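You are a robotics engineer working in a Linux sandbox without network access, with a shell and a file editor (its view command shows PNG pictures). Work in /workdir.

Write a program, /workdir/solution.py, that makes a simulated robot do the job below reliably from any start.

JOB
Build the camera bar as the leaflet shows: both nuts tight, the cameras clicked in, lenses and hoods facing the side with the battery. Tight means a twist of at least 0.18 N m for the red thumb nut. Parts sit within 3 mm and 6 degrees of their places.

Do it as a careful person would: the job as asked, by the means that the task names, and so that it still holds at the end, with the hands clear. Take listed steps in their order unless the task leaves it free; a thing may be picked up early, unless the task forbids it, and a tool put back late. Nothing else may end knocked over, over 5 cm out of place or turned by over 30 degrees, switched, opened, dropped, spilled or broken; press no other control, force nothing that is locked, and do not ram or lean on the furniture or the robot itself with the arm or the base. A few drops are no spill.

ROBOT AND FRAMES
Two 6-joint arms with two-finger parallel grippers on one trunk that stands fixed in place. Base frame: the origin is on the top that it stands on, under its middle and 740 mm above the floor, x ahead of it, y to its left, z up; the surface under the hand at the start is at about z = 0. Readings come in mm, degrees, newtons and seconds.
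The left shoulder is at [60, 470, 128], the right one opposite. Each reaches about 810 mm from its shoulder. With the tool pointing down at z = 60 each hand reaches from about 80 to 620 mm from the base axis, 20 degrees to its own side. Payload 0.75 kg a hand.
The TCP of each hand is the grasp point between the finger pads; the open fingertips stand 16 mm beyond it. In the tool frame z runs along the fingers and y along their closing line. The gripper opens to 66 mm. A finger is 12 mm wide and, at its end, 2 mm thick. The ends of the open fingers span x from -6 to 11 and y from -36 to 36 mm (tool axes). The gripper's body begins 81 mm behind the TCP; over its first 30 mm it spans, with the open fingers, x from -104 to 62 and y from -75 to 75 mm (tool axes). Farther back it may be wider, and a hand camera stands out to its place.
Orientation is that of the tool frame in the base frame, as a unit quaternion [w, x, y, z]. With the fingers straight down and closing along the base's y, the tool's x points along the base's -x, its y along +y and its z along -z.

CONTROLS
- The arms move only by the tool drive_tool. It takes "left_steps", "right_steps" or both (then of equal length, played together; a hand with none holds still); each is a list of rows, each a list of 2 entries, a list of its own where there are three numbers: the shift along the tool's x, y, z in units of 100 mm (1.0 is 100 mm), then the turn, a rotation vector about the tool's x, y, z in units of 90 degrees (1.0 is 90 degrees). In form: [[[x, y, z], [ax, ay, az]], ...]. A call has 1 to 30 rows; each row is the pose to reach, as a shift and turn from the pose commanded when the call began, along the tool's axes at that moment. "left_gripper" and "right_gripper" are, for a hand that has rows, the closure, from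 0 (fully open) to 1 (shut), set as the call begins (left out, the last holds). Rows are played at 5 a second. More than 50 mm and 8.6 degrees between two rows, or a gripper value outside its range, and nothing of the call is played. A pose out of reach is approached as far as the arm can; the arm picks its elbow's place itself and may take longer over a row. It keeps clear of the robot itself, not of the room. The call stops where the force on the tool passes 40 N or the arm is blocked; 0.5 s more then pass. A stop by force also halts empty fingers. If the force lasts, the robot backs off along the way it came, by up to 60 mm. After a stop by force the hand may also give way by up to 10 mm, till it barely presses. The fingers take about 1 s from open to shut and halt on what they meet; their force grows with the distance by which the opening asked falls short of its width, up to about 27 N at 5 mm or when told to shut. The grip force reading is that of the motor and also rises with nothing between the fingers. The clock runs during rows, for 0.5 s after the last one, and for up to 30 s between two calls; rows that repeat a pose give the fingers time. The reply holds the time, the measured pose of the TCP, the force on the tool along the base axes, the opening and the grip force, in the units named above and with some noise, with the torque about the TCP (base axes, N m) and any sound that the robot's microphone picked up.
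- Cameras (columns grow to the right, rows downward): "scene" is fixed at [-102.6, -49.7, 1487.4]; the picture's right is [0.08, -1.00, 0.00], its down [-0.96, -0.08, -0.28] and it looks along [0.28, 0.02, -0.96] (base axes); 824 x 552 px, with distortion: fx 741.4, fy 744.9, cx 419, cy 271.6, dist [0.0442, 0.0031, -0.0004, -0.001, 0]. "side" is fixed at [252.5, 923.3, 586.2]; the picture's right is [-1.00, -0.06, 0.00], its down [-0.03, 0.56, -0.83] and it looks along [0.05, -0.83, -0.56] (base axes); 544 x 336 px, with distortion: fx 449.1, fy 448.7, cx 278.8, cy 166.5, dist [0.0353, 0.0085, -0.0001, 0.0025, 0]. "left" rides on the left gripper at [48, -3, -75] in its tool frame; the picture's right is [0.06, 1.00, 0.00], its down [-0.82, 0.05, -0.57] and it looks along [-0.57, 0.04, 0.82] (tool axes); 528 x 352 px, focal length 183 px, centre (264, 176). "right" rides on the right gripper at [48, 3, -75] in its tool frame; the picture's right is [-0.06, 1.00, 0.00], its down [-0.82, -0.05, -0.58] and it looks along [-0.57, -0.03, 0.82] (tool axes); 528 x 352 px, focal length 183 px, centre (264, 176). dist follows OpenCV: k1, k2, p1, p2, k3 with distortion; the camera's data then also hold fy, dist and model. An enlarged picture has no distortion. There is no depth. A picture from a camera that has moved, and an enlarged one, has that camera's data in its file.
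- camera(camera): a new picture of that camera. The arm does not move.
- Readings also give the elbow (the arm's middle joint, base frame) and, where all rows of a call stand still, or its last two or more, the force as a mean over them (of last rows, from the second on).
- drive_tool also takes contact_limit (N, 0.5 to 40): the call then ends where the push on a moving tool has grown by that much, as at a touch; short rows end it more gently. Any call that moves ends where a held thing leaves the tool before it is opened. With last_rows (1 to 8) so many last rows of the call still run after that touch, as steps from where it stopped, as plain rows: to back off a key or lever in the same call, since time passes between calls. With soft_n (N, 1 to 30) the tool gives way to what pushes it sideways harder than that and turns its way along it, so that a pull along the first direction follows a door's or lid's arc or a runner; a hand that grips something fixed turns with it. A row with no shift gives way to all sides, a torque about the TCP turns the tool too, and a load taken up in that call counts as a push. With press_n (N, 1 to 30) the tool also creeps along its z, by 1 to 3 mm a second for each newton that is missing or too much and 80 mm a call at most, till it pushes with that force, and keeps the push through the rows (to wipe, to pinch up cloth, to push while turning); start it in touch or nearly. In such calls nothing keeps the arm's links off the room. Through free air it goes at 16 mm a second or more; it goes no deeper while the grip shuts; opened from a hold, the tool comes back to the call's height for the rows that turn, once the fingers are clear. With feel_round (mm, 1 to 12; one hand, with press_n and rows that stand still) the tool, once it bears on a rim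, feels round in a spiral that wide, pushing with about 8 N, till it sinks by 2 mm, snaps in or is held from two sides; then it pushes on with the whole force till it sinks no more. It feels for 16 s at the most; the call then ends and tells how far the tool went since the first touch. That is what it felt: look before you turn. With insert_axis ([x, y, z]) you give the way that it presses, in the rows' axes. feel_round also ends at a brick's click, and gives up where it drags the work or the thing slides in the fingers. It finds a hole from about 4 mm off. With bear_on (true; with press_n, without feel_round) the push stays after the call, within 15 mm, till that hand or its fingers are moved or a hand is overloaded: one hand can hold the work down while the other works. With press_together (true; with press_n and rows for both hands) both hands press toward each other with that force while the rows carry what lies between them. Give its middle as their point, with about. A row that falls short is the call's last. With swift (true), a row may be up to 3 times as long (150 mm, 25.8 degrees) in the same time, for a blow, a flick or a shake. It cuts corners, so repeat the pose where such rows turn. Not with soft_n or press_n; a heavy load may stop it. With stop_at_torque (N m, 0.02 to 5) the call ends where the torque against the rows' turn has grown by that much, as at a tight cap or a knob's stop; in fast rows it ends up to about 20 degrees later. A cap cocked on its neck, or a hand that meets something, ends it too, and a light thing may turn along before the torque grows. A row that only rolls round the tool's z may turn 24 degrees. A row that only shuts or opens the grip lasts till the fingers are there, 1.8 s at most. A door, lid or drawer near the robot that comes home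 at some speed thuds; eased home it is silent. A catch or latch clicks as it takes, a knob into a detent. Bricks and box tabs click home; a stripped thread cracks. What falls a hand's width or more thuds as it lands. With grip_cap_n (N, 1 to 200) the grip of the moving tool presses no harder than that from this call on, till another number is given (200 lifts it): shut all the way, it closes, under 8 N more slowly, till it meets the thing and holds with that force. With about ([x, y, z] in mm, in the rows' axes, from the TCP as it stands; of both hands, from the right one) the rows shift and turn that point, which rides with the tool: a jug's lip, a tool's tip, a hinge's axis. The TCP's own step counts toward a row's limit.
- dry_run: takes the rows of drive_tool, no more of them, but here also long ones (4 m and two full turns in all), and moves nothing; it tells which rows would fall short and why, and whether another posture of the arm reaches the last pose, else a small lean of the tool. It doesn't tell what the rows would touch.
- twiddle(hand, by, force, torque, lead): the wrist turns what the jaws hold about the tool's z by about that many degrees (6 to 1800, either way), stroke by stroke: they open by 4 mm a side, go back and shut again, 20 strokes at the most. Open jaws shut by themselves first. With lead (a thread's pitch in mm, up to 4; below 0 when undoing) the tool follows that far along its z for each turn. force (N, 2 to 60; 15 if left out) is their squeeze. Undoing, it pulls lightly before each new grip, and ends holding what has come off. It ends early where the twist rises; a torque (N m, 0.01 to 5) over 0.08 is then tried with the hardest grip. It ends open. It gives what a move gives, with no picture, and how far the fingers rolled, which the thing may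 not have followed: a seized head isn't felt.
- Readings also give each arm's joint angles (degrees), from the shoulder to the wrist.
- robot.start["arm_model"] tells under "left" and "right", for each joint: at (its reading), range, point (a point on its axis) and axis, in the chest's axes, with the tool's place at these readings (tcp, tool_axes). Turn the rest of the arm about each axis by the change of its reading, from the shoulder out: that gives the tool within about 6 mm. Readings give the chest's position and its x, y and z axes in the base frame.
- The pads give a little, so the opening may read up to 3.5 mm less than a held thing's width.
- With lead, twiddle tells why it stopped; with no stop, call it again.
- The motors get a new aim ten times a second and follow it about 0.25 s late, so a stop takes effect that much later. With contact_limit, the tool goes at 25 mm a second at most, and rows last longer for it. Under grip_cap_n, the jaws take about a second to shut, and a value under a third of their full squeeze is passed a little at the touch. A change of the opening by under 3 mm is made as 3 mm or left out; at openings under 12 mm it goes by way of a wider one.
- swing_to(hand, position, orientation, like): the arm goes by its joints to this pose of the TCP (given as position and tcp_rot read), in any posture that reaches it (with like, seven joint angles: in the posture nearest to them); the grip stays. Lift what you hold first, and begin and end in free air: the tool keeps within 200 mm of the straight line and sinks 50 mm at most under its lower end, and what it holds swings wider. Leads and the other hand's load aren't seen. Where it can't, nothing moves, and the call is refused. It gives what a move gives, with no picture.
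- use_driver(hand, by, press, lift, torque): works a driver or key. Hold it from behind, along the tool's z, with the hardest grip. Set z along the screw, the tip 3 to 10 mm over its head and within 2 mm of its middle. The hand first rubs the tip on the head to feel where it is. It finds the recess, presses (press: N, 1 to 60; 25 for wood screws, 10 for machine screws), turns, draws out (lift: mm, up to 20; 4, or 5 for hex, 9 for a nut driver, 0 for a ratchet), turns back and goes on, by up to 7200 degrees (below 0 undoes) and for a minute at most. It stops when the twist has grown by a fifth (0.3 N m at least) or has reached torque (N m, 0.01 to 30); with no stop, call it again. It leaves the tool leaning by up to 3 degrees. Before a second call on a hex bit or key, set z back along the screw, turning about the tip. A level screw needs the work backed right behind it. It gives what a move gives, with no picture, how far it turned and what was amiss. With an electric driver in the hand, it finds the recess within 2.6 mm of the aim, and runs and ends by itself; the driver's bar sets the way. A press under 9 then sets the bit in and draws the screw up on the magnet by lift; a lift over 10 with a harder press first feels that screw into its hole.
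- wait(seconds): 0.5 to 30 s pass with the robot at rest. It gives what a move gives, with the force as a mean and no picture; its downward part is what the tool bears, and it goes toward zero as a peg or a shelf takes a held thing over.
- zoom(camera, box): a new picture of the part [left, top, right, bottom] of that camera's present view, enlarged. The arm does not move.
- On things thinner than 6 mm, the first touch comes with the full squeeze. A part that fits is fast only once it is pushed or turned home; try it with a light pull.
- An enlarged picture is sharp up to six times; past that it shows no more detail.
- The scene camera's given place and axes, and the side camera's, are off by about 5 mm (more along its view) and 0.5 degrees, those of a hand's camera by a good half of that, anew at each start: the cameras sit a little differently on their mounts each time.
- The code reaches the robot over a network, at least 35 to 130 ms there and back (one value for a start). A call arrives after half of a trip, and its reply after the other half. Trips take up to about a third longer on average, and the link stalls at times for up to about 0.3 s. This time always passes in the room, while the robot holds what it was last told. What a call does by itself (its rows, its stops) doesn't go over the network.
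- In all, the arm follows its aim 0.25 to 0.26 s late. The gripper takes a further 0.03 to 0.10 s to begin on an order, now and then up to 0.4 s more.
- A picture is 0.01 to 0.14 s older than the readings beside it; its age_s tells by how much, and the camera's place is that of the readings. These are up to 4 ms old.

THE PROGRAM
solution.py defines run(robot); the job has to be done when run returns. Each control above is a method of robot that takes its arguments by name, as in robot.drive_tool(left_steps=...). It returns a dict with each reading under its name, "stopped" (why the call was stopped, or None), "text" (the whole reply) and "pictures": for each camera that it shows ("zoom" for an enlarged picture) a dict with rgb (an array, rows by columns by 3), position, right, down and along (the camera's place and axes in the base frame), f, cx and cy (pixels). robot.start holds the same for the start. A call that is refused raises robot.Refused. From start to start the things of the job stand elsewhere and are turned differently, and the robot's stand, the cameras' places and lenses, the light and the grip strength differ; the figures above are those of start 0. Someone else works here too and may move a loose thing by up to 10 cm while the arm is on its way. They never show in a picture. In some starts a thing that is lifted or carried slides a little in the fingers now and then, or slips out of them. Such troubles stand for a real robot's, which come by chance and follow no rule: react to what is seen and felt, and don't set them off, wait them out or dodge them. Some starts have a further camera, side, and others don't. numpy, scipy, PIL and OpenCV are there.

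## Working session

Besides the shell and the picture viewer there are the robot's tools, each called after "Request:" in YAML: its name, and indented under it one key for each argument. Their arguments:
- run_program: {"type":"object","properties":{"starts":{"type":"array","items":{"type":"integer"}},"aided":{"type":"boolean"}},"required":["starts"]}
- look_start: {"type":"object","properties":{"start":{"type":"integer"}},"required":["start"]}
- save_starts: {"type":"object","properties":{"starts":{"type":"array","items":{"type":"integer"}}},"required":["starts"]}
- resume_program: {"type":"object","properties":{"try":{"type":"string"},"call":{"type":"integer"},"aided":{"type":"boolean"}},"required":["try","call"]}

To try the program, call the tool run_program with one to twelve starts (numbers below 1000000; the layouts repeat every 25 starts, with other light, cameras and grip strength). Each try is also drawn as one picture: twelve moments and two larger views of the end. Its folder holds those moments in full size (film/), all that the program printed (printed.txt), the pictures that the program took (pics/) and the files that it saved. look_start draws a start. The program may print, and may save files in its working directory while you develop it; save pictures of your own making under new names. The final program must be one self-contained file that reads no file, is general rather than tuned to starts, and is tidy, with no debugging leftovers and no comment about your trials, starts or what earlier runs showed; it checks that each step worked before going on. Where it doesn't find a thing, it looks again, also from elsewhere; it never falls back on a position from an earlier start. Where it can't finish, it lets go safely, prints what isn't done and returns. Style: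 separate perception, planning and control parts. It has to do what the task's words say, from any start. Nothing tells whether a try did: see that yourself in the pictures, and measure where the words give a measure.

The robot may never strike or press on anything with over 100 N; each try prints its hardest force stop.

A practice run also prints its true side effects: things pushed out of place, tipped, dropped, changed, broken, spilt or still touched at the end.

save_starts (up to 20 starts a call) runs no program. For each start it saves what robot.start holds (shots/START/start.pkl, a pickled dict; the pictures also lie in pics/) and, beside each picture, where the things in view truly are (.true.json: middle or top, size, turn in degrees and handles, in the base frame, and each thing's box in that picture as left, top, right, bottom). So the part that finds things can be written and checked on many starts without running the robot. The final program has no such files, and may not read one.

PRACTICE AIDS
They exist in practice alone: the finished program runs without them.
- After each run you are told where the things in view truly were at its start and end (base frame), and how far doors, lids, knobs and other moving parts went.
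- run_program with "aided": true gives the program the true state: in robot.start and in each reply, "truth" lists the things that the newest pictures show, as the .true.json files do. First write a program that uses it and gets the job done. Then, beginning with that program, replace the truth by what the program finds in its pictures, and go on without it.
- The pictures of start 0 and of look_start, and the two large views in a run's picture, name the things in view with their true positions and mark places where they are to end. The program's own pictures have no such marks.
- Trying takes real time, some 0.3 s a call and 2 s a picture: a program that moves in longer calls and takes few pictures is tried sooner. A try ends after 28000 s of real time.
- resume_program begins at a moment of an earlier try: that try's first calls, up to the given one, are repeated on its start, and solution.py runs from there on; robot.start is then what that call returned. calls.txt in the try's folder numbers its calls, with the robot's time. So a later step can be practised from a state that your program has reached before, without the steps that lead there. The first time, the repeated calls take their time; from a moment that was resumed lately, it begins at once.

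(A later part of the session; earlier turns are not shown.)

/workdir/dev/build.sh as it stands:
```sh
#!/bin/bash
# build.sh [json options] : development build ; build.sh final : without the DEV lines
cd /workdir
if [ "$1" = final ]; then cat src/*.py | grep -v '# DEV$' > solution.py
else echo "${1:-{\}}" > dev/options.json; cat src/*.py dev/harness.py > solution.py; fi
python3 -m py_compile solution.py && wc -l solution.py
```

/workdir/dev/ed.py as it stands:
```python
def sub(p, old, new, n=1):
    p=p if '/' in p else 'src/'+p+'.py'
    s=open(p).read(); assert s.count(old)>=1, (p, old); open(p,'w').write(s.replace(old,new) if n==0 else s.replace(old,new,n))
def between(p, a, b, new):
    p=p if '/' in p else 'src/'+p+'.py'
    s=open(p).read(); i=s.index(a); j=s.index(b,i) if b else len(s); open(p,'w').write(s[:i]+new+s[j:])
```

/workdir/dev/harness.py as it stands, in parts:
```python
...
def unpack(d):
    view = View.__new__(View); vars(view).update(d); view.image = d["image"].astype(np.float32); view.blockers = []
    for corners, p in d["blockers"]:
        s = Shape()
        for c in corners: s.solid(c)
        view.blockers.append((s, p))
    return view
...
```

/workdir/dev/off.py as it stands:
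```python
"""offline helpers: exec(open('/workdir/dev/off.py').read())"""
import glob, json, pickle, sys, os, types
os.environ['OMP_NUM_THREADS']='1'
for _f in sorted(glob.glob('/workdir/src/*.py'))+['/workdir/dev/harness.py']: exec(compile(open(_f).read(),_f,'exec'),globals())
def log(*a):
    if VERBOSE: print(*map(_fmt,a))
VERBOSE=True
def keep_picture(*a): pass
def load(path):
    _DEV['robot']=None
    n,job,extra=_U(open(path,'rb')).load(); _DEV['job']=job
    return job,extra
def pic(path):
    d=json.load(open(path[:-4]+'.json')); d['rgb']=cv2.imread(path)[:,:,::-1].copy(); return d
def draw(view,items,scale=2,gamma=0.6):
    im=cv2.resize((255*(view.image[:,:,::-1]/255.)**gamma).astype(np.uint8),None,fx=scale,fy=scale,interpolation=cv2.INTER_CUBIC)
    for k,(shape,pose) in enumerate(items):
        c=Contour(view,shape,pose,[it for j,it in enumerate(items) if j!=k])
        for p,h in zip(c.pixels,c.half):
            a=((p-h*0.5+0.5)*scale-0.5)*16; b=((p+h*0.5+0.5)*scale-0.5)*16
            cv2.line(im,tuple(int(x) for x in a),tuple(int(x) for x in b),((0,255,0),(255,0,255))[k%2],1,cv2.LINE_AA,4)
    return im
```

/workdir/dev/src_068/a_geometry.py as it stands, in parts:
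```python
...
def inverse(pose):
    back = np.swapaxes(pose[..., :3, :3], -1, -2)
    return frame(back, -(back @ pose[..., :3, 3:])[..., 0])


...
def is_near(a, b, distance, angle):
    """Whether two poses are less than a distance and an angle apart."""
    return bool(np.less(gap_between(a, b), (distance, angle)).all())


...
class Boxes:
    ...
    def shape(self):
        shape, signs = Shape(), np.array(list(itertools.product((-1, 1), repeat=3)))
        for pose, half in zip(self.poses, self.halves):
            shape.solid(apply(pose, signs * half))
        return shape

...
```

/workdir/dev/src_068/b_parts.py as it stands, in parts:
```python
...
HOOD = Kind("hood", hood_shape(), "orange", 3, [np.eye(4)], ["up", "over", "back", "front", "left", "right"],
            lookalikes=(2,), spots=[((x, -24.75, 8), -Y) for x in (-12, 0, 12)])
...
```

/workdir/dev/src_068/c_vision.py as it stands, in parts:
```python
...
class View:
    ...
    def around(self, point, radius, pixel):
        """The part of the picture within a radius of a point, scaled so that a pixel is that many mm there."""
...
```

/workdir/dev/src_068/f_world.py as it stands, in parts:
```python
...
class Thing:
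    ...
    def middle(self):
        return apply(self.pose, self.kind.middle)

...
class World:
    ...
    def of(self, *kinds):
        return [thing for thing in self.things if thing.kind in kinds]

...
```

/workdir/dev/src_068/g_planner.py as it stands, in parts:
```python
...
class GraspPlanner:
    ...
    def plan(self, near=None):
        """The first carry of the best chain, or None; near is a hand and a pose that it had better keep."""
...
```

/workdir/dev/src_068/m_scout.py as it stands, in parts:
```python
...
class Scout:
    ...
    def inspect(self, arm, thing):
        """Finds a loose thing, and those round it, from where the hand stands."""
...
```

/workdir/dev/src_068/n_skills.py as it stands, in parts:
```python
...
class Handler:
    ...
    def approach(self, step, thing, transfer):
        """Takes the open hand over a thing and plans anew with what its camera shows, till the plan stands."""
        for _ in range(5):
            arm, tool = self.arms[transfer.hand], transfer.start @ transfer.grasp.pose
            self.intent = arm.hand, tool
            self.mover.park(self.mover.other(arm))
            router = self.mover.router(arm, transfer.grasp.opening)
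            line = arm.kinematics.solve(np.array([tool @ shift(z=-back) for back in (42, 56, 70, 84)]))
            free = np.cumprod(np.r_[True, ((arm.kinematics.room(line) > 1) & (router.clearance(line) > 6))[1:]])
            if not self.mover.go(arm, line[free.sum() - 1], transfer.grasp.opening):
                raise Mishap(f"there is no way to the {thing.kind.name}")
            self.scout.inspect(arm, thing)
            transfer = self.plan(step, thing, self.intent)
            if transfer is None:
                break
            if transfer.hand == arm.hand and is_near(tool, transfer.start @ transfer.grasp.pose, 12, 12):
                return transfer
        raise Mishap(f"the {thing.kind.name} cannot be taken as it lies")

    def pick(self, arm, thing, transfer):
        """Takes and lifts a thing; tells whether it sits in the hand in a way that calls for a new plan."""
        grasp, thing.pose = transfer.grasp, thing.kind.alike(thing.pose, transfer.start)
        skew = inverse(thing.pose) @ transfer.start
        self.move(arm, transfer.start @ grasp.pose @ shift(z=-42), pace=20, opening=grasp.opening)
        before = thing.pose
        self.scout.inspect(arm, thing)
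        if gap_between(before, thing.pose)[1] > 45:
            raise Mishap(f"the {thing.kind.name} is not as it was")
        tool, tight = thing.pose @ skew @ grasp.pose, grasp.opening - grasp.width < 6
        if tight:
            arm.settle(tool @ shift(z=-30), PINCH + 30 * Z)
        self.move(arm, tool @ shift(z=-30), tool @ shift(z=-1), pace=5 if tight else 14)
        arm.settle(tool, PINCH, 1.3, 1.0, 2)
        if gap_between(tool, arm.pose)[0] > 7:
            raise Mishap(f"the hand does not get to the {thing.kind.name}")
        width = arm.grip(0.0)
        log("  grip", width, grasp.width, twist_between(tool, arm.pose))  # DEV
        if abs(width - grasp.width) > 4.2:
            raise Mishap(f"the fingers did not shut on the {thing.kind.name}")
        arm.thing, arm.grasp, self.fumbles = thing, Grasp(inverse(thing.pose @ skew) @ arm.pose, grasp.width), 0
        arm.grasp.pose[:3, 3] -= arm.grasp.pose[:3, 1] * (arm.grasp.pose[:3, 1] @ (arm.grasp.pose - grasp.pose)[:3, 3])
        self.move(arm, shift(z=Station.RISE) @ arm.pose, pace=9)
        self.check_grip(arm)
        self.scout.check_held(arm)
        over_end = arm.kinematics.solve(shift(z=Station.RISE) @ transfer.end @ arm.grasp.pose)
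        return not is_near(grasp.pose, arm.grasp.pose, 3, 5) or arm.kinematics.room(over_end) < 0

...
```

```bash
cd /workdir; export OMP_NUM_THREADS=1; grep -E "found hood" runs/068_start921/log.txt; grep -A14 "843   found hood" runs/068_start921/log.txt | cut -c1-120; cat > dev/t62.py <<'EOF'
exec(open('/workdir/dev/off.py').read())
r='/workdir/runs/068_start921'
d=pickle.load(open(glob.glob(r+'/dumps/*table*')[0],'rb')); v=unpack(d['views'][0])
job,_=load(r+'/state/109.pkl')
h=min(job.world.of(HOOD),key=lambda t:t.middle[1])
a=v.around(np.array([337,-569,14.]),110,0.5)
im=draw(a,[(HOOD.shape,h.pose)],2,1)
b=cv2.imread(r+'/dbg/0830_see.jpg'); b=cv2.resize(b,None,fx=im.shape[0]/b.shape[0],fy=im.shape[0]/b.shape[0])
cv2.imwrite('/workdir/pics/v.png',np.hstack([im,b[:im.shape[0]]]))
EOF
python3 dev/t62.py; sed -n 95,332p src/g_planner.py
```

```text
 109   found hood 1.13 [364.14 -344.16 17.49] [-0 -0 1]
 109   found hood 1.08 [176.03 -188.78 13.52] [-0 0 1]
 109   found hood 0.85 [341.95 -551.46 24.75] [0 1 0]
 843   found hood 0.89 [352.65 -569.97 34.87] [1 0.2 0]
 843   found hood 0.89 [352.65 -569.97 34.87] [1 0.2 0]
 843 == checkpoint hood sim 1615 s, real 1703 s, cpu 193 s
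 843   plan hood [352.65 -569.97 34.87] right cost 20.2 relay tilt 12/4 end [184 -120 29] w 49.5
 843   travel right [-8 -8 120 -14 65 16] 2
 847   inspect hood 0.27 205.42 [2.88 -2.63 6 11.66 8.12 -1.64]
 847   reconsidered True 0.27 -37.35 0.80 47.59 [-0 0 1]
 847   reconsidered False 0.80 47.59 0.77 45.32 [-0.08 0.04 1]
 847    colour [0.58 -0.85 0.24]
 847    own edges 0.84 80.46
 847    neighbour tray 0.57 21.33 [-0 -0.52 1.31 0.04 -0.11 0.42]
 847   plan hood [336.64 -567.09 14.34] right cost 2.6 last tilt 0/0 end [216 5 175] w 58.8
 847   travel right [-20 -3 126 -0 57 -91] 2
 851   inspect hood 0.80 145.33 [0.08 -0.15 0.4 -0.23 0.12 -0.04]
 851    wall 0 3047 0.23 0.29 0.61
 851    neighbour tray 0.74 63.27 [-12.12 -3.17 0.31 0.49 0.13 0.73]

# ======================================================================================
# PLANNING: grasps, and where to set a part down to grasp it anew
# ======================================================================================

PINCH = 9.0 * Z

# For each kind: the axis along which the fingers close, its width there, and the points to pinch, best first.
GRIPS = {
    UPRIGHT: [(1, 20.0, [(0, 0, 78), (0, 0, 58)])],
    RAIL: [(1, 36.0, [(0, 0, 9.5), (0, 0, 11), (0, 0, 12.5), (0, 0, 13.5)])],
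    NUT: [(1, 25.5, [(0, 0, 10), (0, 0, 12), (0, 0, 5)])],
    CRADLE: [(1, 34.8, [(0, 0, 11), (0, 0, 14), (0, 0, 7), (14, 0, 11)]),
             (0, 58.8, [(0, 0, 13), (0, 0, 10), (0, 0, 7)])],
    CAMERA: [(0, 52.0, [(0, 0, 42), (0, 0, 31), (0, 0, 20)]), (1, 28.0, [(0, 0, 44), (0, 0, 31), (0, 0, 18)])],
    HOOD: [(0, 58.8, [(0, 4, 15), (0, 4, 11)])],
    BATTERY: [(1, 28.0, [(x, 0, 50) for x in (5, 0, 10, 15, 20)] + [(0, 0, 32), (0, 0, 14)])],
    RECORDER: [(1, 50.0, [(0, 0, 20)] + [(x, 0, 22.5) for x in (0, 12, 6, 18)] + [(0, 0, 8)])],
}
AWKWARD_GRIPS = {
    RAIL: [(axis, 13.8, [(0, 0, 20.4), (0, 0, 21.5)]) for axis in (0, 1)],
    CAMERA: [(2, 62.0, [(0, 0, 31)])],
    HOOD: [(1, 49.5, [(0, 0, 19)])],
    BATTERY: [(2, 64.0, [(0, 0, 32)])],
    RECORDER: [(2, 28.0, [(0, y, 14) for y in (0, -12, 12)])],
}


class Grasp:
    """A pose of the tool in a part's frame, with the part's width between the fingers."""

    def __init__(self, pose, width, cost=0.0):
        self.pose, self.width, self.cost = pose, width, cost
        self.opening = min(width + 9.0, 66.0)


def grasps_of(kind, awkward):
    """The grasps all round a kind; the awkward ones, across it, by a peg or by the fingertips, are for tight spots."""
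    angles = [a + b for a in (0, 90, 180, 270) for b in (0, 5, 10, 15, 22, 30, 38, 45, 52, 60, 68, 75, 80, 85)]
    grasps, body = [], kind.boxes[0]
    for order, (axis, width, points) in enumerate(GRIPS[kind] + awkward * AWKWARD_GRIPS.get(kind, [])):
        across, cost = (turn(2, 90), np.eye(4), turn(0, 90))[axis], 0.4 * order if order < len(GRIPS[kind]) else 3.0
        for (rank, point), angle, flip in itertools.product(enumerate(points), angles, (0, 180)):
            pose = shift(*point) @ across @ turn(1, angle) @ turn(2, flip) @ shift(*-PINCH)
            for back in (0, 5, 10) if awkward else (0,):
                if not back or (np.abs(apply(inverse(body.poses) @ pose, (0, 0, 11 - back))) < body.halves).all():
                    grasps.append(Grasp(pose @ shift(z=-back), width, cost + 0.25 * rank + 0.4 * back))
    return grasps


class Transfer:
    """One carry: the hand takes the part, seen as lying at start, with a grasp and sets it down at end."""

    def __init__(self, hand, grasp, start, end, last, cost):
        self.hand, self.grasp, self.start, self.end, self.last, self.cost = hand, grasp, start, end, last, cost


class Station:
    """A pose at which a part is taken or set down, with the cost of each hand and grasp there.

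    rise is how far the part is lifted there, back how far the open hand draws back, tilt how far it may lean,
    and gate a shift by which the lifted part comes in. With skew, the fingers may come askew by so many degrees,
    and turn the part as they shut.
    """

    RISE, CLEAR = 34.0, 34.0

    def __init__(self, planner, pose, rise=RISE, back=42.0, tilt=62.0, weight=1.0, gate=np.eye(4), skew=0.0):
        self.planner, self.rise, self.back, self.gate, self.checked = planner, rise, back, gate, False
        kind = planner.kind
        skews = [kind.about_middle(turn(axis, side * skew)) for axis in range(3) for side in (-1, 1) if skew]
        self.poses = np.array([pose @ change @ same for change in [np.eye(4), *skews] for same in kind.symmetries])
        self.tools = self.poses[:, None] @ planner.poses
        self.costs = np.full((len(HANDS),) + self.tools.shape[:2], np.inf)
        lean = np.degrees(np.arccos(np.clip(-self.tools[..., 2, 2], -1, 1)))
        askew = np.abs(self.tools[..., :3, 1] @ pose[:3, :3]).max(axis=-1) < 0.999
        usable = (lean <= tilt) & (np.abs(self.tools[..., 2, 1]) < 0.6)
        usable[len(kind.symmetries):] &= askew[len(kind.symmetries):]
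        tools = self.tools[usable]
        lever = np.linalg.norm((apply(pose, kind.middle) - tools[:, :3, 3] - tools[:, :3, :3] @ PINCH)[:, :2], axis=1)
        cost = weight * (lean[usable] / 35) ** 2 + lever / 25 + 4.0 * askew[usable] * bool(skew)
        for index, hand in enumerate(HANDS):
            kinematics = planner.world.kinematics[hand]
            joints = kinematics.solve(self.key_poses(tools))
            room, stretch = kinematics.room(joints), np.maximum(33 - joints[..., 2].min(axis=0), 0)
            strain = np.maximum(1 - room[0] / 22, 0) ** 2 * 1.5 + (stretch / 6) ** 2
            self.costs[index][usable] = np.where(room.min(axis=0) > 1.5, cost + strain, np.inf)
            self.costs[index] += 1.2 * sum(np.maximum(1 - self.distances(tool) / 36, 0)
                                           for used, tool in planner.world.shunned if used == hand) ** 2

    def distances(self, tool):
        """How far each grasp's tool is from a pose, a degree counting for about as much as a mm."""
        return np.linalg.norm((self.tools - tool)[..., :3, :] * (50, 50, 50, 1), axis=(-2, -1))

    def key_poses(self, tools):
        keys = [tools, tools @ shift(z=-self.back), shift(z=self.rise) @ tools]
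        return np.array(keys + [self.gate @ key for key in keys[1:] if self.gate[:3, 3].any()])

    def check(self, obstacles, least=1.0):
        """Rules out the grasps with which the robot's boxes come nearer than least to an obstacle or the parked arm.

        Those that leave the fingers little room get dearer, and so do those near the base, which the robot may refuse.
        """
        self.checked, planner = True, self.planner
        part, play = planner.kind.boxes.at(self.poses[0]), 0.9 if planner.daring else 1.9
        for (index, hand), opening in itertools.product(enumerate(HANDS), set(planner.openings)):
            which = np.isfinite(self.costs[index]) & (planner.openings == opening)
            if not which.any():
                continue
            tools, fingers = self.tools[which], gripper_boxes(opening)
            router = Router(planner.world.kinematics[hand], fingers, Boxes.join(obstacles, planner.parked[hand]))
            keys = self.key_poses(tools)
            between = np.concatenate([keys, [tools @ shift(z=-self.back / 2), shift(z=self.rise / 2) @ tools]])
            joints = router.kinematics.solve(between)
            free = (router.clearance(joints).min(axis=0) > least) & (fingers.at(tools).clearance(part) > play)
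            roomy = fingers.grown(np.array([4, 4, -1])).at(tools).clearance(obstacles[1:])
            cramped = np.clip(-roomy / 4, 0, 1) + (4 - router.own_room(joints[:3], 40.0).min(axis=0) / 10) ** 2
            self.costs[index][which] += np.where(free, cramped, np.inf)

    def favour(self, hand, tool):
        """Makes all grasps dearer but those of this hand with the tool near this pose."""
        self.costs += 1.5
        self.costs[HANDS.index(hand)] -= np.clip(1.5 - self.distances(tool) / 12, 0, 1.5)

    @property
    def best(self):
        """The cost of each hand and grasp with the best of the part's symmetries."""
        return self.costs.min(axis=1).ravel()


class GraspPlanner:
    """Finds the cheapest chain of carries that brings a part to a step's place.

    held is the hand and grasp that have it now. The first carry only sets the part aside if its step is not yet due,
    or if it is held and still not plain which way round it is. daring is 1 to allow awkward grasps and little
    room, and 2 to allow skew fingers too.
    """

    REGRASP = 3.0

    def __init__(self, world, thing, step, parked, held=None, daring=0):
        self.world, self.thing, self.kind, self.step = world, thing, thing.kind, step
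        self.parked, self.held, self.daring, self.unsure = parked, held, daring, len(thing.options) > 1
        self.early = step is not world.next_step or bool(held) and self.unsure
        self.grasps = ([held[1]] if held else []) + grasps_of(thing.kind, daring > 0)
        self.poses = np.array([grasp.pose for grasp in self.grasps])
        self.openings = np.array([grasp.opening for grasp in self.grasps])
        self.own = np.tile([grasp.cost for grasp in self.grasps], len(HANDS))
        self.future = Boxes.join(world.obstacles(thing), *world.boxes_before(step))

    def hemmed_in(self):
        """Whether the room and the grown build will leave hardly any grasp, even with all loose parts gone."""
        start, world = Station(self, self.thing.pose), self.world
        start.check(Boxes.join(world.obstacles(*world.loose(*PARTS)), *world.boxes_before(self.step)))
        return np.isfinite(start.costs).sum() < 6

    def plan(self, near=None):
        """The first carry of the best chain, or None; near is a hand and a pose that it had better keep."""
        if self.held:
            start, first = None, np.full(len(self.own), np.inf)
            first[HANDS.index(self.held[0]) * len(self.grasps)] = 0.0
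        else:
            start = Station(self, self.thing.pose, skew=13.0 * (self.daring > 1 and self.kind is not NUT))
            start.check(self.world.obstacles(self.thing))
            if near:
                start.favour(*near)
            first = start.best
            if self.unsure:
                covers_spots = np.abs(self.poses[:, :3, 1] @ self.kind.spots[0, 1]) > 0.7
                first += 6.0 * np.tile(covers_spots, len(HANDS))
        if not np.isfinite(first).any():
            return None
        step = self.step
        goal = Station(self, self.world.place_of(step) @ step.entry, step.depth + 10, Station.CLEAR, step.lean, 2.0,
                       self.world.gate_of(step))
        goal.check(self.future, -1.0 if self.daring else 1.0)
        direct = None if self.early else self.chain(start, first, goal, [])
        return direct if direct and direct.cost <= 5 else self.chain(start, first, goal, self.free_stations())

    def chain(self, start, first, goal, stations):
        """The first carry of the best chain by way of up to three stations, which are checked only as they are used."""
        fresh = np.tile(np.where((np.arange(len(self.grasps)) == 0) & bool(self.held), np.inf, 0.0), len(HANDS))
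        while True:
            values, chain = goal.best + self.own, []
            costs = np.array([station.best for station in stations]).reshape(-1, len(values))
            for level in range(3 if stations else 0):
                onward = costs + values + fresh
                via = costs + onward.min(axis=1, keepdims=True) + self.REGRASP + self.own
                if self.early and level == 2:
                    values = np.full(len(values), np.inf)
                chain.insert(0, (via.min(axis=0) < values, via.argmin(axis=0), onward.argmin(axis=1)))
                values = np.minimum(values, via.min(axis=0))
            choice = int(np.argmin(first + values))
            if not np.isfinite(first[choice] + values[choice]):
                return None
            used, link = [], choice
            for better, station, onward in chain:
                if better[link]:
                    used.append(stations[station[link]])
                    link = onward[station[link]]
            if all(station.checked for station in used):
                break
            next(station for station in used if not station.checked).check(self.future)
        hand, grasp = divmod(choice, len(self.grasps))
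        start, end = (s and s.poses[s.costs[hand, :, grasp].argmin()] for s in (start, (used + [goal])[0]))
        return Transfer(HANDS[hand], self.grasps[grasp], start, end, not used, first[choice] + values[choice])

    def free_stations(self):
        """Stations at free spots of the table and the trays, for the ways in which the part stands well."""
        kind, world = self.kind, self.world
        fixed = Boxes.join(world.obstacles(self.thing)[1:], *(arm.base() for arm in world.kinematics.values()))
        spots = world.spots(20)
        on_pocket = world.foot.pose @ shift(-25, -30, 28)
        stations = [Station(self, on_pocket)] if kind is RAIL and kind.boxes.at(on_pocket).clearance(fixed) > -1 else []
        overturns = [alike for alike in kind.lookalikes if alike[2, 2] < 0]
        for rest, overturn in itertools.product(kind.rests.values(), [np.eye(4)] + overturns):
            if self.worth_resting(rest @ overturn):
                for yaw in range(0, 360 // len(kind.symmetries), 30):
                    poses = spots @ turn(2, yaw) @ rest @ overturn
                    room = kind.boxes.at(poses).clearance(fixed.above(TRAY_FLOOR + 1), 60.0)
                    stations += [Station(self, poses[k]) for k in self.spread_out(spots, room)]
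        return stations

    def worth_resting(self, lying):
        """Whether to set the part down in this way: upright or as it lies, or any way while it is far from upright."""
        up = self.thing.pose[2, :3]
        return (lying[2, 2] > 0.9 or lying[2, :3] @ up > 0.9 or up[2] < (0.3 if self.daring else -0.3)
                or self.kind is CAMERA and lying[2, 1] > 0.9)

    @staticmethod
    def spread_out(spots, room):
        """The roomiest spots near some points between and before the arms."""
        chosen = set()
        for point in ((200, 0), (170, -130), (170, 130), (330, -200), (330, 200), (380, -370), (380, 370)):
            merit = np.where(room > 14, room - 0.25 * np.linalg.norm(spots[:, :2, 3] - point, axis=1), -np.inf)
            if np.isfinite(merit.max()):
                chosen.add(int(merit.argmax()))
        return chosen
```

View /workdir/pics/v.png

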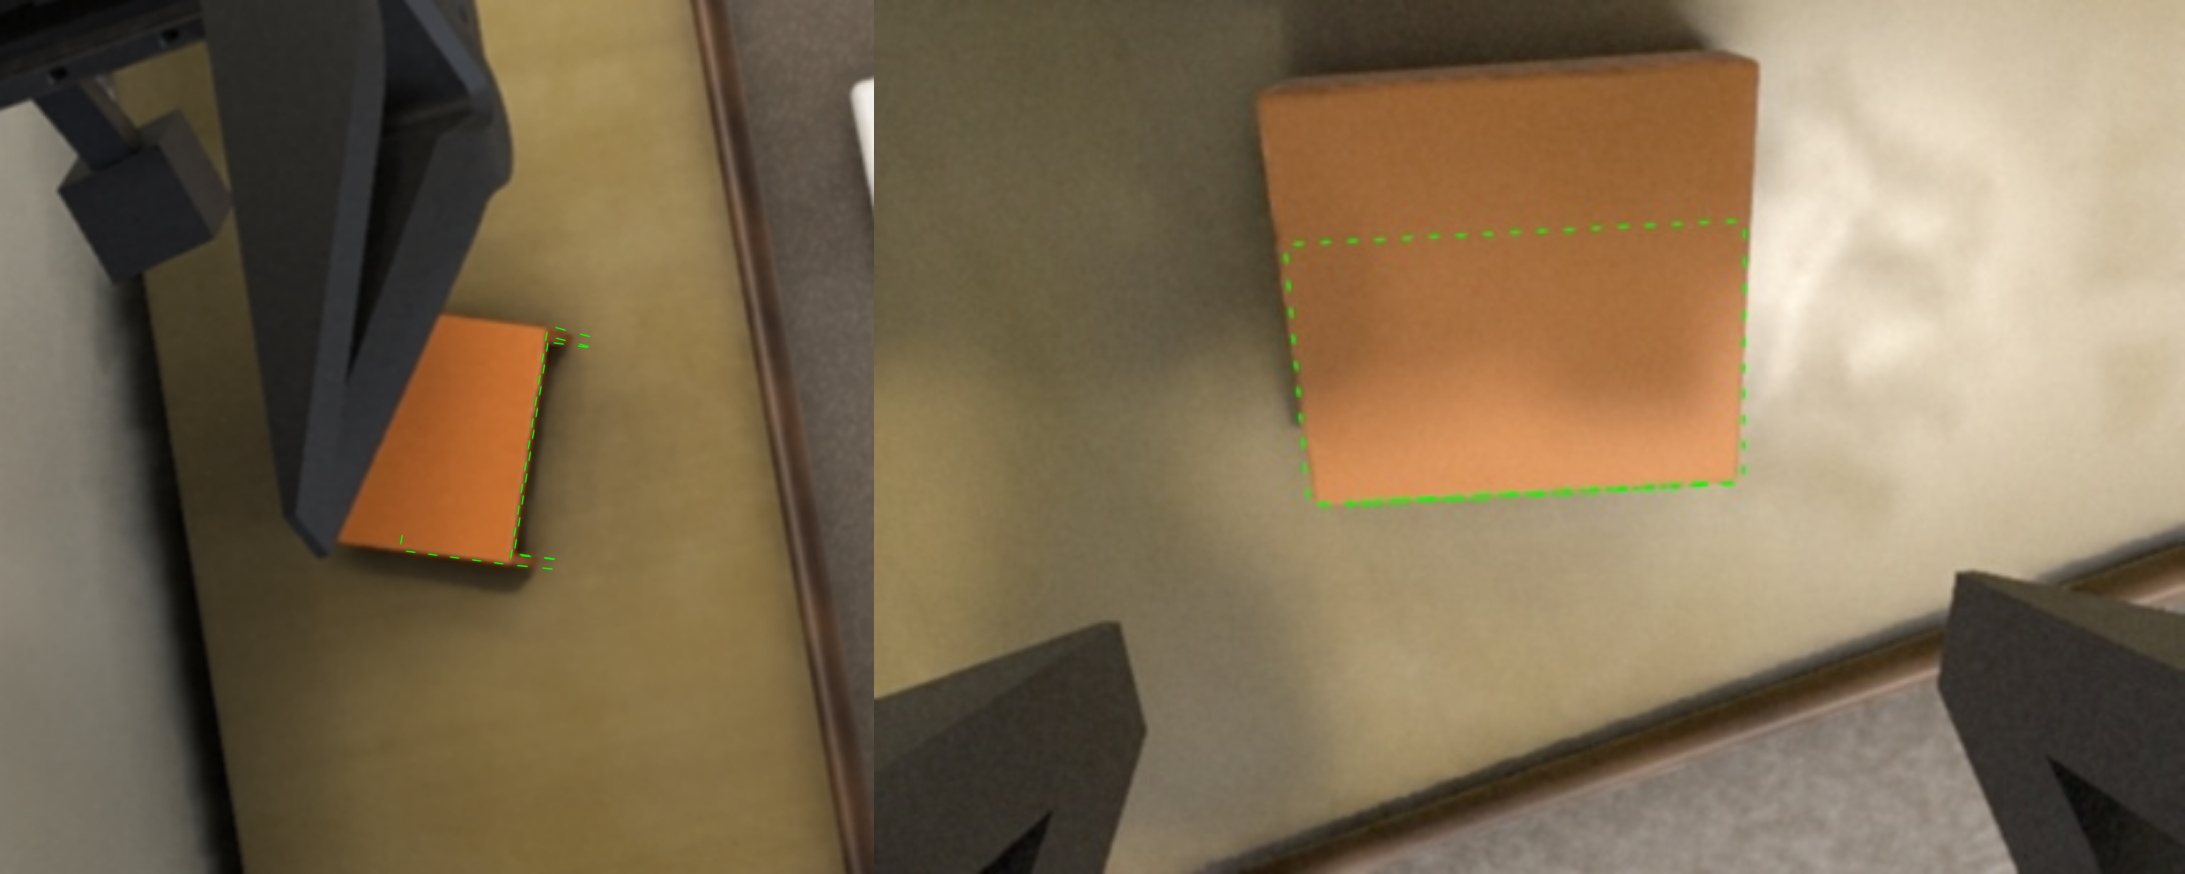

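```bash
cd /workdir; awk '$1>=708 && $1<=716' runs/068_start911/log.txt | cut -c1-130; awk '$1>=920 && $1<=1010' runs/068_start911/log.txt | grep -E "plan|MISHAP|grip|shove" | cut -c1-130; echo; grep -E "plan camera|MISHAP" runs/068_start935/log.txt | cut -c1-120 | head -32; grep -c "cannot be taken as it lies" runs/0[56]*/printed.txt | grep -v ":0"
```

```text
 708   inspect camera 0.85 93.16 [0.4 -0.08 1.42 -0.14 0.02 -0]
 708    lenses [-0.01 -0.01 -0]
 708    lenses [-0.01 -0.01 -0.02]
 708    neighbour tray 0.77 149.52 [-0.43 1.76 -1.56 0.25 -0.07 0.27]
 708   plan camera [252.34 -271.57 19.5] right cost 11.9 relay tilt 0/0 end [177 -104 14] w 52
 708   travel right [44 -12 126 0 66 -53] 2
 712   inspect camera 0.86 90.22 [-0.41 0.29 1.46 -0.1 0.03 0.01]
 712    lenses [-0.13 -0.09 -0.02]
 712    lenses [-0.01 -0.01 -0.09]
 712    neighbour tray 0.69 72.83 [-0.09 -0.53 1.68 -0.38 0.1 0.08]
 712   plan camera [251.93 -271.28 19.51] right cost 11.3 relay tilt 29/59 end [110 140 0] w 52
 712   travel right [11 -19 140 35 62 76] 2
 716   inspect camera 0.85 92.05 [0.33 -0.32 1.62 -0.14 0.02 -0.03]
 716    lenses [-0.01 -0.01 0]
 716    lenses [-0.01 -0.01 -0.01]
 716    neighbour tray 0.76 151.04 [-0.06 0.63 -1.6 0.31 -0.03 -0.07]
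 716   plan camera [252.24 -271.6 19.7] right cost 11.9 relay tilt 0/0 end [177 -104 14] w 52
 716   travel right [44 -12 126 0 66 -53] 2
 920   plan camera [252.21 -271.69 19.58] right cost 11.9 relay tilt 0/0 end [134 -93 14] w 52
 924   plan camera [252.11 -271.41 19.66] right cost 11.3 relay tilt 29/59 end [170 -120 0] w 52
 924 MISHAP the camera cannot be taken as it lies 
 937   plan camera [252.11 -271.41 19.66] right cost 9.8 relay tilt 29/59 end [170 -120 0] w 52
 941   plan camera [252.2 -271.45 19.52] right cost 12.4 relay tilt 9/9 end [134 -93 14] w 52
 945   plan camera [252.05 -271.06 18.92] right cost 11.4 relay tilt 37/52 end [290 -280 4] w 52
 949   plan camera [252.47 -271.79 19.55] right cost 12.4 relay tilt 10/9 end [134 -93 14] w 52
 953   plan camera [252.36 -271.09 19.2] right cost 11.4 relay tilt 37/52 end [290 -280 4] w 52
 957   plan camera [252.38 -271.89 19.56] right cost 12.4 relay tilt 10/9 end [134 -93 14] w 52
 957 MISHAP the camera cannot be taken as it lies 
 970   plan camera [252.38 -271.89 19.56] right cost 10.9 relay tilt 10/9 end [134 -93 14] w 52
 974   plan camera [252.16 -271.29 19.16] right cost 11.5 relay tilt 29/59 end [290 -280 4] w 52
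 978   plan camera [252.04 -271.99 19.46] right cost 10.1 relay tilt 30/59 end [290 -280 4] w 52
 983   grip 51.00 52.00 [1.02 0.16 1.04 -0.13 -0.33 0.17]
 989   plan camera [355.15 -270.47 600.02] right cost 10.8 relay tilt -/29 end [181 -120 14] w 52
 999   plan camera [149.21 -121.21 14.87] right cost 6.5 relay tilt 44/44 end [330 -440 4] w 52
1004   plan camera [147.98 -121.05 14.98] right cost 6.7 relay tilt 45/44 end [330 -440 4] w 52
1010   grip 51.00 52.00 [-0.25 -0.24 0.4 -0.34 0.01 0.14]

 110   plan camera [381.9 -243.12 17.99] right cost 11.7 relay tilt 38/52 end [370 -420 4] w 52
 115   plan camera [383.83 -243.15 18.87] right cost 12.5 relay tilt 0/0 end [154 -113 14] w 52
 119   plan camera [382.84 -243.46 19.77] right cost 8.8 relay tilt 37/52 end [150 -160 0] w 52
 123   plan camera [383.6 -243.36 18.84] right cost 12.5 relay tilt 0/0 end [154 -113 14] w 52
 127   plan camera [383.02 -243.65 19.45] right cost 9.0 relay tilt 37/52 end [130 -220 0] w 52
 131   plan camera [383.48 -243.43 18.88] right cost 12.6 relay tilt 0/0 end [154 -113 14] w 52
 131 MISHAP the camera cannot be taken as it lies 
 561   plan camera [382.28 -243.44 18.33] right cost 11.2 relay tilt 0/0 end [103 -164 14] w 52
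 561   plan camera [448.23 -386.89 18.9] right cost 6.8 relay tilt 37/52 end [110 140 0] w 52
 561   plan camera [282.39 -433.3 18.01] right cost 6.9 relay tilt 29/59 end [110 140 0] w 52
 565   plan camera [448.18 -386.48 19.65] right cost 6.9 relay tilt 37/52 end [110 140 0] w 52
 578   plan camera [503.18 -44.33 468.46] right cost 5.3 relay tilt -/52 end [110 140 0] w 52
 588   plan camera [113.89 138.14 31.15] left cost 0.0 last tilt 0/0 end [345 63 137] w 52
 595   plan camera [112.96 138.76 32.23] left cost 0.1 last tilt 0/0 end [345 63 137] w 52
 622   plan camera [382.28 -243.44 18.33] right cost 11.2 relay tilt 0/0 end [103 -164 14] w 52
 622   plan camera [282.39 -433.3 18.01] right cost 6.6 relay tilt 44/44 end [150 -160 0] w 52
 628 MISHAP the camera is not where it was 
 641   plan camera [382.28 -243.44 18.33] right cost 11.2 relay tilt 0/0 end [103 -164 14] w 52
 641   plan camera [333.79 -421.48 23.18] right cost 10.1 relay tilt 9/9 end [103 -164 14] w 52
 645   plan camera [332.91 -423.53 19.9] right cost 10.4 relay tilt 10/9 end [103 -164 14] w 52
 657   plan camera [416.15 -273.52 630.79] right cost 9.7 relay tilt -/10 end [103 -164 14] w 52
 668   plan camera [133.66 -179.71 14.91] right cost 6.6 relay tilt 45/44 end [150 -160 0] w 52
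 672   plan camera [133.34 -179.8 14.76] right cost 6.7 relay tilt 45/44 end [150 -160 0] w 52
 690   plan camera [152.81 -157.42 31.87] right cost 0.0 last tilt 0/0 end [347 -46 137] w 52
 694   plan camera [153.76 -158.31 31.9] right cost 0.1 last tilt 0/0 end [347 -46 137] w 52
 721   plan camera [382.28 -243.44 18.33] right cost 11.2 relay tilt 0/0 end [103 -164 14] w 52
 726   plan camera [383.02 -243.59 19.71] right cost 8.9 relay tilt 37/52 end [130 -160 0] w 52
 730   plan camera [383.5 -243.26 18.75] right cost 12.6 relay tilt 0/0 end [103 -164 14] w 52
 734   plan camera [383.07 -243.68 19.75] right cost 8.9 relay tilt 37/52 end [130 -160 0] w 52
 738   plan camera [383.6 -243.55 18.89] right cost 12.5 relay tilt 0/0 end [103 -164 14] w 52
 742   plan camera [382.94 -243.68 19.59] right cost 8.9 relay tilt 37/52 end [130 -160 0] w 52
 742 MISHAP the camera cannot be taken as it lies 
runs/051_start107/printed.txt:1
runs/053_start203/printed.txt:1
runs/055_start306/printed.txt:1
runs/056_start309/printed.txt:1
runs/059_start411/printed.txt:1
runs/068_start911/printed.txt:4
runs/068_start935/printed.txt:2
```

```bash
cd /workdir; export OMP_NUM_THREADS=1; python3 - <<'EOF'
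exec(open('dev/ed.py').read())
sub('n_skills','''        """Takes the open hand over a thing and plans anew with what its camera shows, till the plan stands."""
        for _ in range(5):
''','''        """Takes the open hand over a thing and plans anew with what its camera shows, till the plan stands.

        In a tight spot each look may tip the choice, so a plan also stands if a third look shows hardly any change.
        """
        for look in range(5):
''')
sub('n_skills','''            self.scout.inspect(arm, thing)
            transfer = self.plan(step, thing, self.intent)
''','''            before = thing.pose
            self.scout.inspect(arm, thing)
            if look > 1 and is_near(before, thing.pose, 2, 2):
                transfer.start = thing.pose @ inverse(before) @ transfer.start
                return transfer
            transfer = self.plan(step, thing, self.intent)
''')
EOF
grep -n "def is_near" -A4 src/a_geometry.py; ls runs/068_start911/state runs/068_start935/state | tr '\n' ' '; awk '$1>=140 && $1<=172' runs/068_start977/log.txt | cut -c1-120 | grep -v settle;  awk '$1>=272 && $1<=298' runs/068_start977/log.txt | cut -c1-120 | grep -v settle
```

```text
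88:def is_near(a, b, distance, angle):
89-    """Whether two poses are less than a distance and an angle apart."""
90-    return bool(np.less(gap_between(a, b), (distance, angle)).all())
91-
92-
runs/068_start911/state: 1037.pkl 1051.pkl 107.pkl 1092.pkl 1109.pkl 1125.pkl 1143.pkl 1158.pkl 1177.pkl 1193.pkl 1209.pkl 1231.pkl 140.pkl 182.pkl 198.pkl 214.pkl 229.pkl 246.pkl 264.pkl 284.pkl 299.pkl 427.pkl 467.pkl 581.pkl 597.pkl 611.pkl 626.pkl 644.pkl 683.pkl 704.pkl 737.pkl 807.pkl 825.pkl 891.pkl 904.pkl 937.pkl 970.pkl  runs/068_start935/state: 1016.pkl 110.pkl 145.pkl 161.pkl 173.pkl 190.pkl 207.pkl 223.pkl 241.pkl 256.pkl 360.pkl 376.pkl 474.pkl 490.pkl 504.pkl 520.pkl 533.pkl 549.pkl 561.pkl 607.pkl 622.pkl 641.pkl 706.pkl 721.pkl 755.pkl 822.pkl 836.pkl 853.pkl 872.pkl 889.pkl 906.pkl 920.pkl 932.pkl 950.pkl 969.pkl  144   inspect upright 0.79 70.68 [-0.06 -0.18 0.07 0.09 0.13 0.09]
 144    neighbour rail 0.80 50.52 [-0.16 0.24 0.32 -0.06 -0.12 -0.01]
 144    neighbour tray 0.75 85.44 [-3.6 3.42 0.69 -0.13 -0.22 -0.4]
 144   plan upright [391.89 364.56 67.07] left cost 2.2 last tilt 29/29 end [397 -80 14] w 20
 147   inspect upright 0.80 71.16 [0.7 0.18 0.08 0.06 0.16 -0.01]
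 147    neighbour rail 0.83 49.88 [-0.04 0.18 0.15 -0.06 -0.02 0.1]
 147    neighbour tray 0.70 75.03 [0.46 0.53 -0.23 0.1 -0.06 -0.34]
 150   grip 19.30 20.00 [0.58 -0.08 0.31 0.37 -0.02 -0.89]
 153   held 0.73 71.99 [7.08 1.47 7.05 -0.71 0.47 0.51]
 153   plan upright [390.52 364.28 91.67] left cost 1.6 last tilt -/30 end [397 -80 14] w 20
 153   travel left [-53 48 36 -18 71 35] 2
 155 == checkpoint over upright sim 263 s, real 323 s, cpu 30 s
 157   held 0.73 73.24 [-1.53 0.04 0.27 -0.06 -1.36 0]
 157   build 0.81 288.30 [-0.52 -0.06 -0.23 -0.05 -0.15 0.03]
 157   line up 1.45 1.01
 161   landed [0 0] [0.4 0.86 -2] [10.7 -12.8 1]
 162   landed [0 0] [0.14 -0.07 -1.12] [7.1 -9.1 1.9]
 170   landed [-1.36 -0.34] [-1.04 0.43 -2.93] [10.1 -12.8 0.6]
 171   landed [-1.36 -0.34] [-0.88 0.42 -3.84] [6.3 -7.1 -1.3]
 272   landed [0.21 3.25] [0.15 2.12 0.7] [-2.2 2.6 4.2]
 273   landed [0.21 3.25] [1.13 0.88 0.9] [-0.1 1.2 6.6]
 279   landed [-1.13 2.48] [-0.29 1.6 0.79] [1 -0.8 6.2]
 280   landed [-1.13 2.48] [0.26 -0.5 0.7] [0.1 1.4 6.2]
 285   landed [-2.13 1.76] [-0.77 -0.1 0.74] [1.2 -0.7 5.8]
 286   landed [-2.13 1.76] [-0.33 -2.23 0.34] [5.4 -6.3 11.1]
 289   held 0.79 95.14 [2.65 -0.49 -2.98 0.16 2.09 -0.21]
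 289   build 0.86 118.26 [0.15 -0.18 0.05 -0.03 0.01 0]
 289   line up 2.88 2.04
 292   held 0.80 95.04 [0.49 0.12 -0.43 -0.25 1 -0.09]
 292   build 0.86 107.55 [0 -0.06 -0.32 -0 -0.06 0.08]
 292   line up 0.84 1.33
 296   landed [1.13 1.56] [0.48 0.29 -0.57] [1.3 -0.8 2.8]
 297   landed [1.13 1.56] [0.33 -0.3 -5] [-2 0.5 1.6]
```

```bash
cd /workdir; dev/build.sh '{"stop":"over upright","resume":["/workdir/runs/068_start911/state/107.pkl","/workdir/runs/068_start935/state/110.pkl"]}'
```

```text
3371 solution.py
```

Request:
resume_program:
  try: "068_start911"
  call: 107

```text
start 911: the program ran to its end; ended at 308 s after 71 calls; force stops 0; side effects: cb post0 is still touched; picture: runs/069_start911/film.png
truly, at the start (base frame, mm): camera bar foot middle [333.0, -44.0, 20.0], turned -94.0 degrees; upright middle [390.0, 365.0, 67.0], turned -90.0 degrees; upright middle [390.0, 300.0, 67.0], turned -90.0 degrees; camera rail middle [462.0, 265.0, 15.0], turned -90.0 degrees; camera cradle middle [284.0, -573.0, 10.0], turned 63.0 degrees; sun hood middle [439.0, -234.0, 18.0], turned 173.0 degrees; camera cradle middle [188.0, -360.0, 10.0], turned 119.0 degrees; sun hood middle [365.0, -345.0, 18.0], turned -90.0 degrees; camera cradle middle [451.0, -546.0, 10.0], turned 28.0 degrees; sun hood middle [437.0, -417.0, 18.0], turned -85.0 degrees; bar battery middle [555.0, 356.0, 32.0], turned -103.0 degrees; green recorder middle [454.0, -119.0, 14.0], turned -92.0 degrees; red thumb nut middle [320.0, 284.0, 12.0], turned 6.0 degrees; red thumb nut middle [313.0, 358.0, 12.0], turned 135.0 degrees; bar camera middle [259.0, -270.0, 18.0], turned -173.0 degrees; bar camera middle [439.0, -324.0, 18.0], turned 177.0 degrees
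truly, at the end (base frame, mm): camera bar foot middle [333.0, -44.0, 20.0], turned -94.0 degrees; upright middle [372.0, 9.0, 111.0], turned 86.0 degrees; upright middle [390.0, 300.0, 67.0], turned -90.0 degrees; camera rail middle [462.0, 265.0, 15.0], turned -90.0 degrees; camera cradle middle [284.0, -573.0, 10.0], turned 63.0 degrees; sun hood middle [439.0, -234.0, 18.0], turned 173.0 degrees; camera cradle middle [188.0, -360.0, 10.0], turned 119.0 degrees; sun hood middle [365.0, -345.0, 18.0], turned -90.0 degrees; camera cradle middle [451.0, -546.0, 10.0], turned 28.0 degrees; sun hood middle [437.0, -417.0, 18.0], turned -85.0 degrees; bar battery middle [555.0, 356.0, 32.0], turned -103.0 degrees; green recorder middle [158.0, 0.0, 14.0], turned 30.0 degrees; red thumb nut middle [320.0, 284.0, 12.0], turned 6.0 degrees; red thumb nut middle [313.0, 358.0, 12.0], turned 135.0 degrees; bar camera middle [155.0, -119.0, 14.0], turned -150.0 degrees; bar camera middle [439.0, -324.0, 18.0], turned 177.0 degrees
```

Request:
resume_program:
  try: "068_start935"
  call: 110

```text
start 935: the program ran to its end; ended at 282 s after 51 calls; force stops 0; side effects: cb post0 is still touched; picture: runs/070_start935/film.png
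truly, at the start (base frame, mm): camera bar foot middle [313.0, -44.0, 20.0], turned -89.0 degrees; upright middle [390.0, 365.0, 67.0], turned -90.0 degrees; upright middle [390.0, 300.0, 67.0], turned -90.0 degrees; camera rail middle [462.0, 265.0, 15.0], turned -90.0 degrees; camera cradle middle [448.0, -158.0, 10.0], turned 16.0 degrees; sun hood middle [147.0, -34.0, 14.0], turned -58.0 degrees; camera cradle middle [534.0, -422.0, 10.0], turned 28.0 degrees; sun hood middle [365.0, -345.0, 18.0], turned -90.0 degrees; camera cradle middle [50.0, -163.0, 10.0], turned -118.0 degrees; sun hood middle [273.0, -306.0, 18.0], turned -51.0 degrees; bar battery middle [596.0, 244.0, 32.0], turned 171.0 degrees; green recorder middle [308.0, 205.0, 18.0], turned 157.0 degrees; red thumb nut middle [319.0, 312.0, 12.0], turned 21.0 degrees; red thumb nut middle [457.0, 4.0, 8.0], turned 40.0 degrees; bar camera middle [388.0, -241.0, 18.0], turned -102.0 degrees; bar camera middle [455.0, -383.0, 18.0], turned 114.0 degrees
truly, at the end (base frame, mm): camera bar foot middle [313.0, -44.0, 20.0], turned -89.0 degrees; upright middle [350.0, 13.0, 114.0], turned 91.0 degrees; upright middle [390.0, 300.0, 67.0], turned -90.0 degrees; camera rail middle [462.0, 265.0, 15.0], turned -90.0 degrees; camera cradle middle [448.0, -158.0, 10.0], turned 16.0 degrees; sun hood middle [147.0, -34.0, 14.0], turned -58.0 degrees; camera cradle middle [534.0, -422.0, 10.0], turned 28.0 degrees; sun hood middle [365.0, -345.0, 18.0], turned -90.0 degrees; camera cradle middle [50.0, -163.0, 10.0], turned -118.0 degrees; sun hood middle [273.0, -306.0, 18.0], turned -51.0 degrees; bar battery middle [596.0, 244.0, 32.0], turned 171.0 degrees; green recorder middle [308.0, 205.0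, 18.0], turned 157.0 degrees; red thumb nut middle [319.0, 312.0, 12.0], turned 21.0 degrees; red thumb nut middle [457.0, 4.0, 8.0], turned 40.0 degrees; bar camera middle [379.0, -419.0, 35.0], turned -179.0 degrees; bar camera middle [455.0, -383.0, 18.0], turned 114.0 degrees
```

```bash
cd /workdir; for d in $(ls -dt runs/* | head -2); do echo $d; grep -E "plan|MISHAP|grip|held|checkpoint" $d/log.txt | cut -c1-120 | head -16; done
```

```text
runs/070_start935
 110 == checkpoint upright sim 177 s, real 99 s, cpu 0 s
 110   plan camera [381.9 -243.12 17.99] right cost 11.7 relay tilt 38/52 end [370 -420 4] w 52
 115   plan camera [383.67 -243.49 18.74] right cost 12.6 relay tilt 0/0 end [154 -113 14] w 52
 119   plan camera [382.82 -243.58 19.62] right cost 8.9 relay tilt 37/52 end [370 -420 4] w 52
 129   grip 51.00 52.00 [0.47 0.13 -0.81 0.07 0.05 -0]
 132   held 0.79 85.75 [-0.89 0.39 1.08 0.1 0.43 -0.19]
 136   held 0.84 87.55 [0.07 -0.07 -0.06 0.12 0.06 0.07]
 142   plan upright [391.7 362.19 67] left cost 0.0 last tilt 0/0 end [345 10 14] w 20
 142   plan upright [390.99 297.16 67] left cost 0.0 last tilt 0/0 end [345 10 14] w 20
 148   plan upright [392.31 361.86 65.78] left cost 0.2 last tilt 0/0 end [345 10 14] w 20
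 155   grip 19.20 20.00 [-0.38 0.86 -0.45 0.01 0.18 0.09]
 158   held 0.76 71.43 [-0.08 -0.67 -0.09 0.5 0.21 0.36]
 161 == checkpoint over upright sim 282 s, real 200 s, cpu 31 s
runs/069_start911
 107 == checkpoint upright sim 176 s, real 102 s, cpu 0 s
 107   plan camera [251.68 -271.36 18.01] right cost 11.5 relay tilt 37/52 end [330 -260 4] w 52
 111   plan camera [252.17 -271.66 19.53] right cost 11.9 relay tilt 0/0 end [134 -93 14] w 52
 115   plan camera [252.01 -271.34 19.6] right cost 12.3 relay tilt 10/9 end [134 -93 14] w 52
 120   grip 51.00 52.00 [-0.54 -0 -0.17 0.34 0.03 0.16]
 123   held 0.83 83.87 [-0.09 -1.61 -0.39 -0.23 -0.44 0.64]
 127   held 0.85 82.93 [-0.15 0.06 0.08 0.01 0.25 -0.06]
 133   plan recorder [446.75 -119.76 13.99] right cost 4.0 relay tilt 0/0 end [150 0 0] w 50
 138   plan recorder [446.73 -119.68 13.18] right cost 4.0 relay tilt 0/0 end [150 0 0] w 50
 145   grip 49.20 50.00 [-1.24 0.96 -2.23 0.25 0.15 -0.18]
 148   held 0.77 88.37 [1.38 -0.93 -0.17 -0.06 -0.42 0.23]
 152   held 0.79 88.24 [-0.04 -0.07 0.3 0.3 0.33 0]
 158   plan upright [381.75 364.41 67] left cost 0.0 last tilt 0/0 end [365 9 14] w 20
 158   plan upright [381.93 299.21 67] left cost 0.0 last tilt 0/0 end [365 9 14] w 20
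 165   plan upright [382.24 363.83 65.49] left cost 0.2 last tilt 0/0 end [365 9 14] w 20
 172   grip 19.20 20.00 [-0.11 0.44 -1.54 -0.08 0.01 -0.01]
```

```bash
cd /workdir; cp -r src dev/src_071; dev/build.sh final; grep -nE "DEV|[^a-z_.]log\(|keep_picture|checkpoint|open\(|dump|note_" solution.py; awk 'length>120' solution.py | wc -l; python3 -m pyflakes solution.py 2>&1 | head; sed -n 1,40p solution.py; grep -n "#" solution.py | grep -v "=====" | cut -c1-150; cp solution.py dev/final_071.py
```

```text
3189 solution.py
1431:    def reopen(self, step):
2419:                world.reopen(step)
0
python3.13: No module named pyflakes
"""Builds the camera bar with two arms.

Lengths are in mm, angles in degrees unless a name says otherwise, poses are 4 x 4 matrices.
The file has five parts: geometry, perception, planning, control and the job itself.
"""
import contextlib
import copy
import itertools

import cv2
import numpy as np
from scipy.sparse.csgraph import dijkstra
from scipy.spatial import ConvexHull
from scipy.spatial.transform import Rotation

HANDS = ("left", "right")
X, Y, Z = np.eye(3)


class Failure(Exception):
    """A step that cannot be done."""


class Mishap(Exception):
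    """Something that did not go as planned, and that a fresh look and another try may mend."""


# ======================================================================================
# GEOMETRY: poses
# ======================================================================================

def unit(v):
    v = np.asarray(v, float)
    return v / np.maximum(np.linalg.norm(v, axis=-1, keepdims=True), 1e-12)


def shift(x=0.0, y=0.0, z=0.0):
    pose = np.eye(4)
    pose[:3, 3] = x, y, z
    return pose
29:# GEOMETRY: poses
114:# GEOMETRY: shapes
292:# GEOMETRY: the arms
385:# GEOMETRY: the parts, with z up as they are built in, x along the rail and -y to the front
498:# Redness, blueness, their spread, and by how much a thing of the colour is at least lighter than what is round it.
502:# The ranges of redness, blueness and lightness against what is round it that a colour has in a hand's close view.
574:# What tells the ends of a kind apart, and the length of the body that is much the same both ways round.
609:# PERCEPTION: pictures and the edges in them
1042:# PERCEPTION: where the hands and the cameras truly are
1117:# PERCEPTION: finding things anywhere on the table
1309:# PLANNING: what stands where
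1519:# PLANNING: ways through the room
1612:# PLANNING: grasps, and where to set a part down to grasp it anew
1617:# For each kind: the axis along which the fingers close, its width there, and the points to pinch, best first.
1851:# PLANNING: where to look from
1981:# CONTROL: the robot and its arms
2005:    # By how much each joint's aim leads it while it moves down (first row) and up (second row) its scale,
2006:    # with the wrist 400 mm out, and what each further mm adds to that.
2196:# CONTROL: the cameras, and the arms' ways through the room
2321:# CONTROL: looking, to keep the world up to date
2610:# CONTROL: taking, carrying and fitting parts
3116:# THE JOB
```

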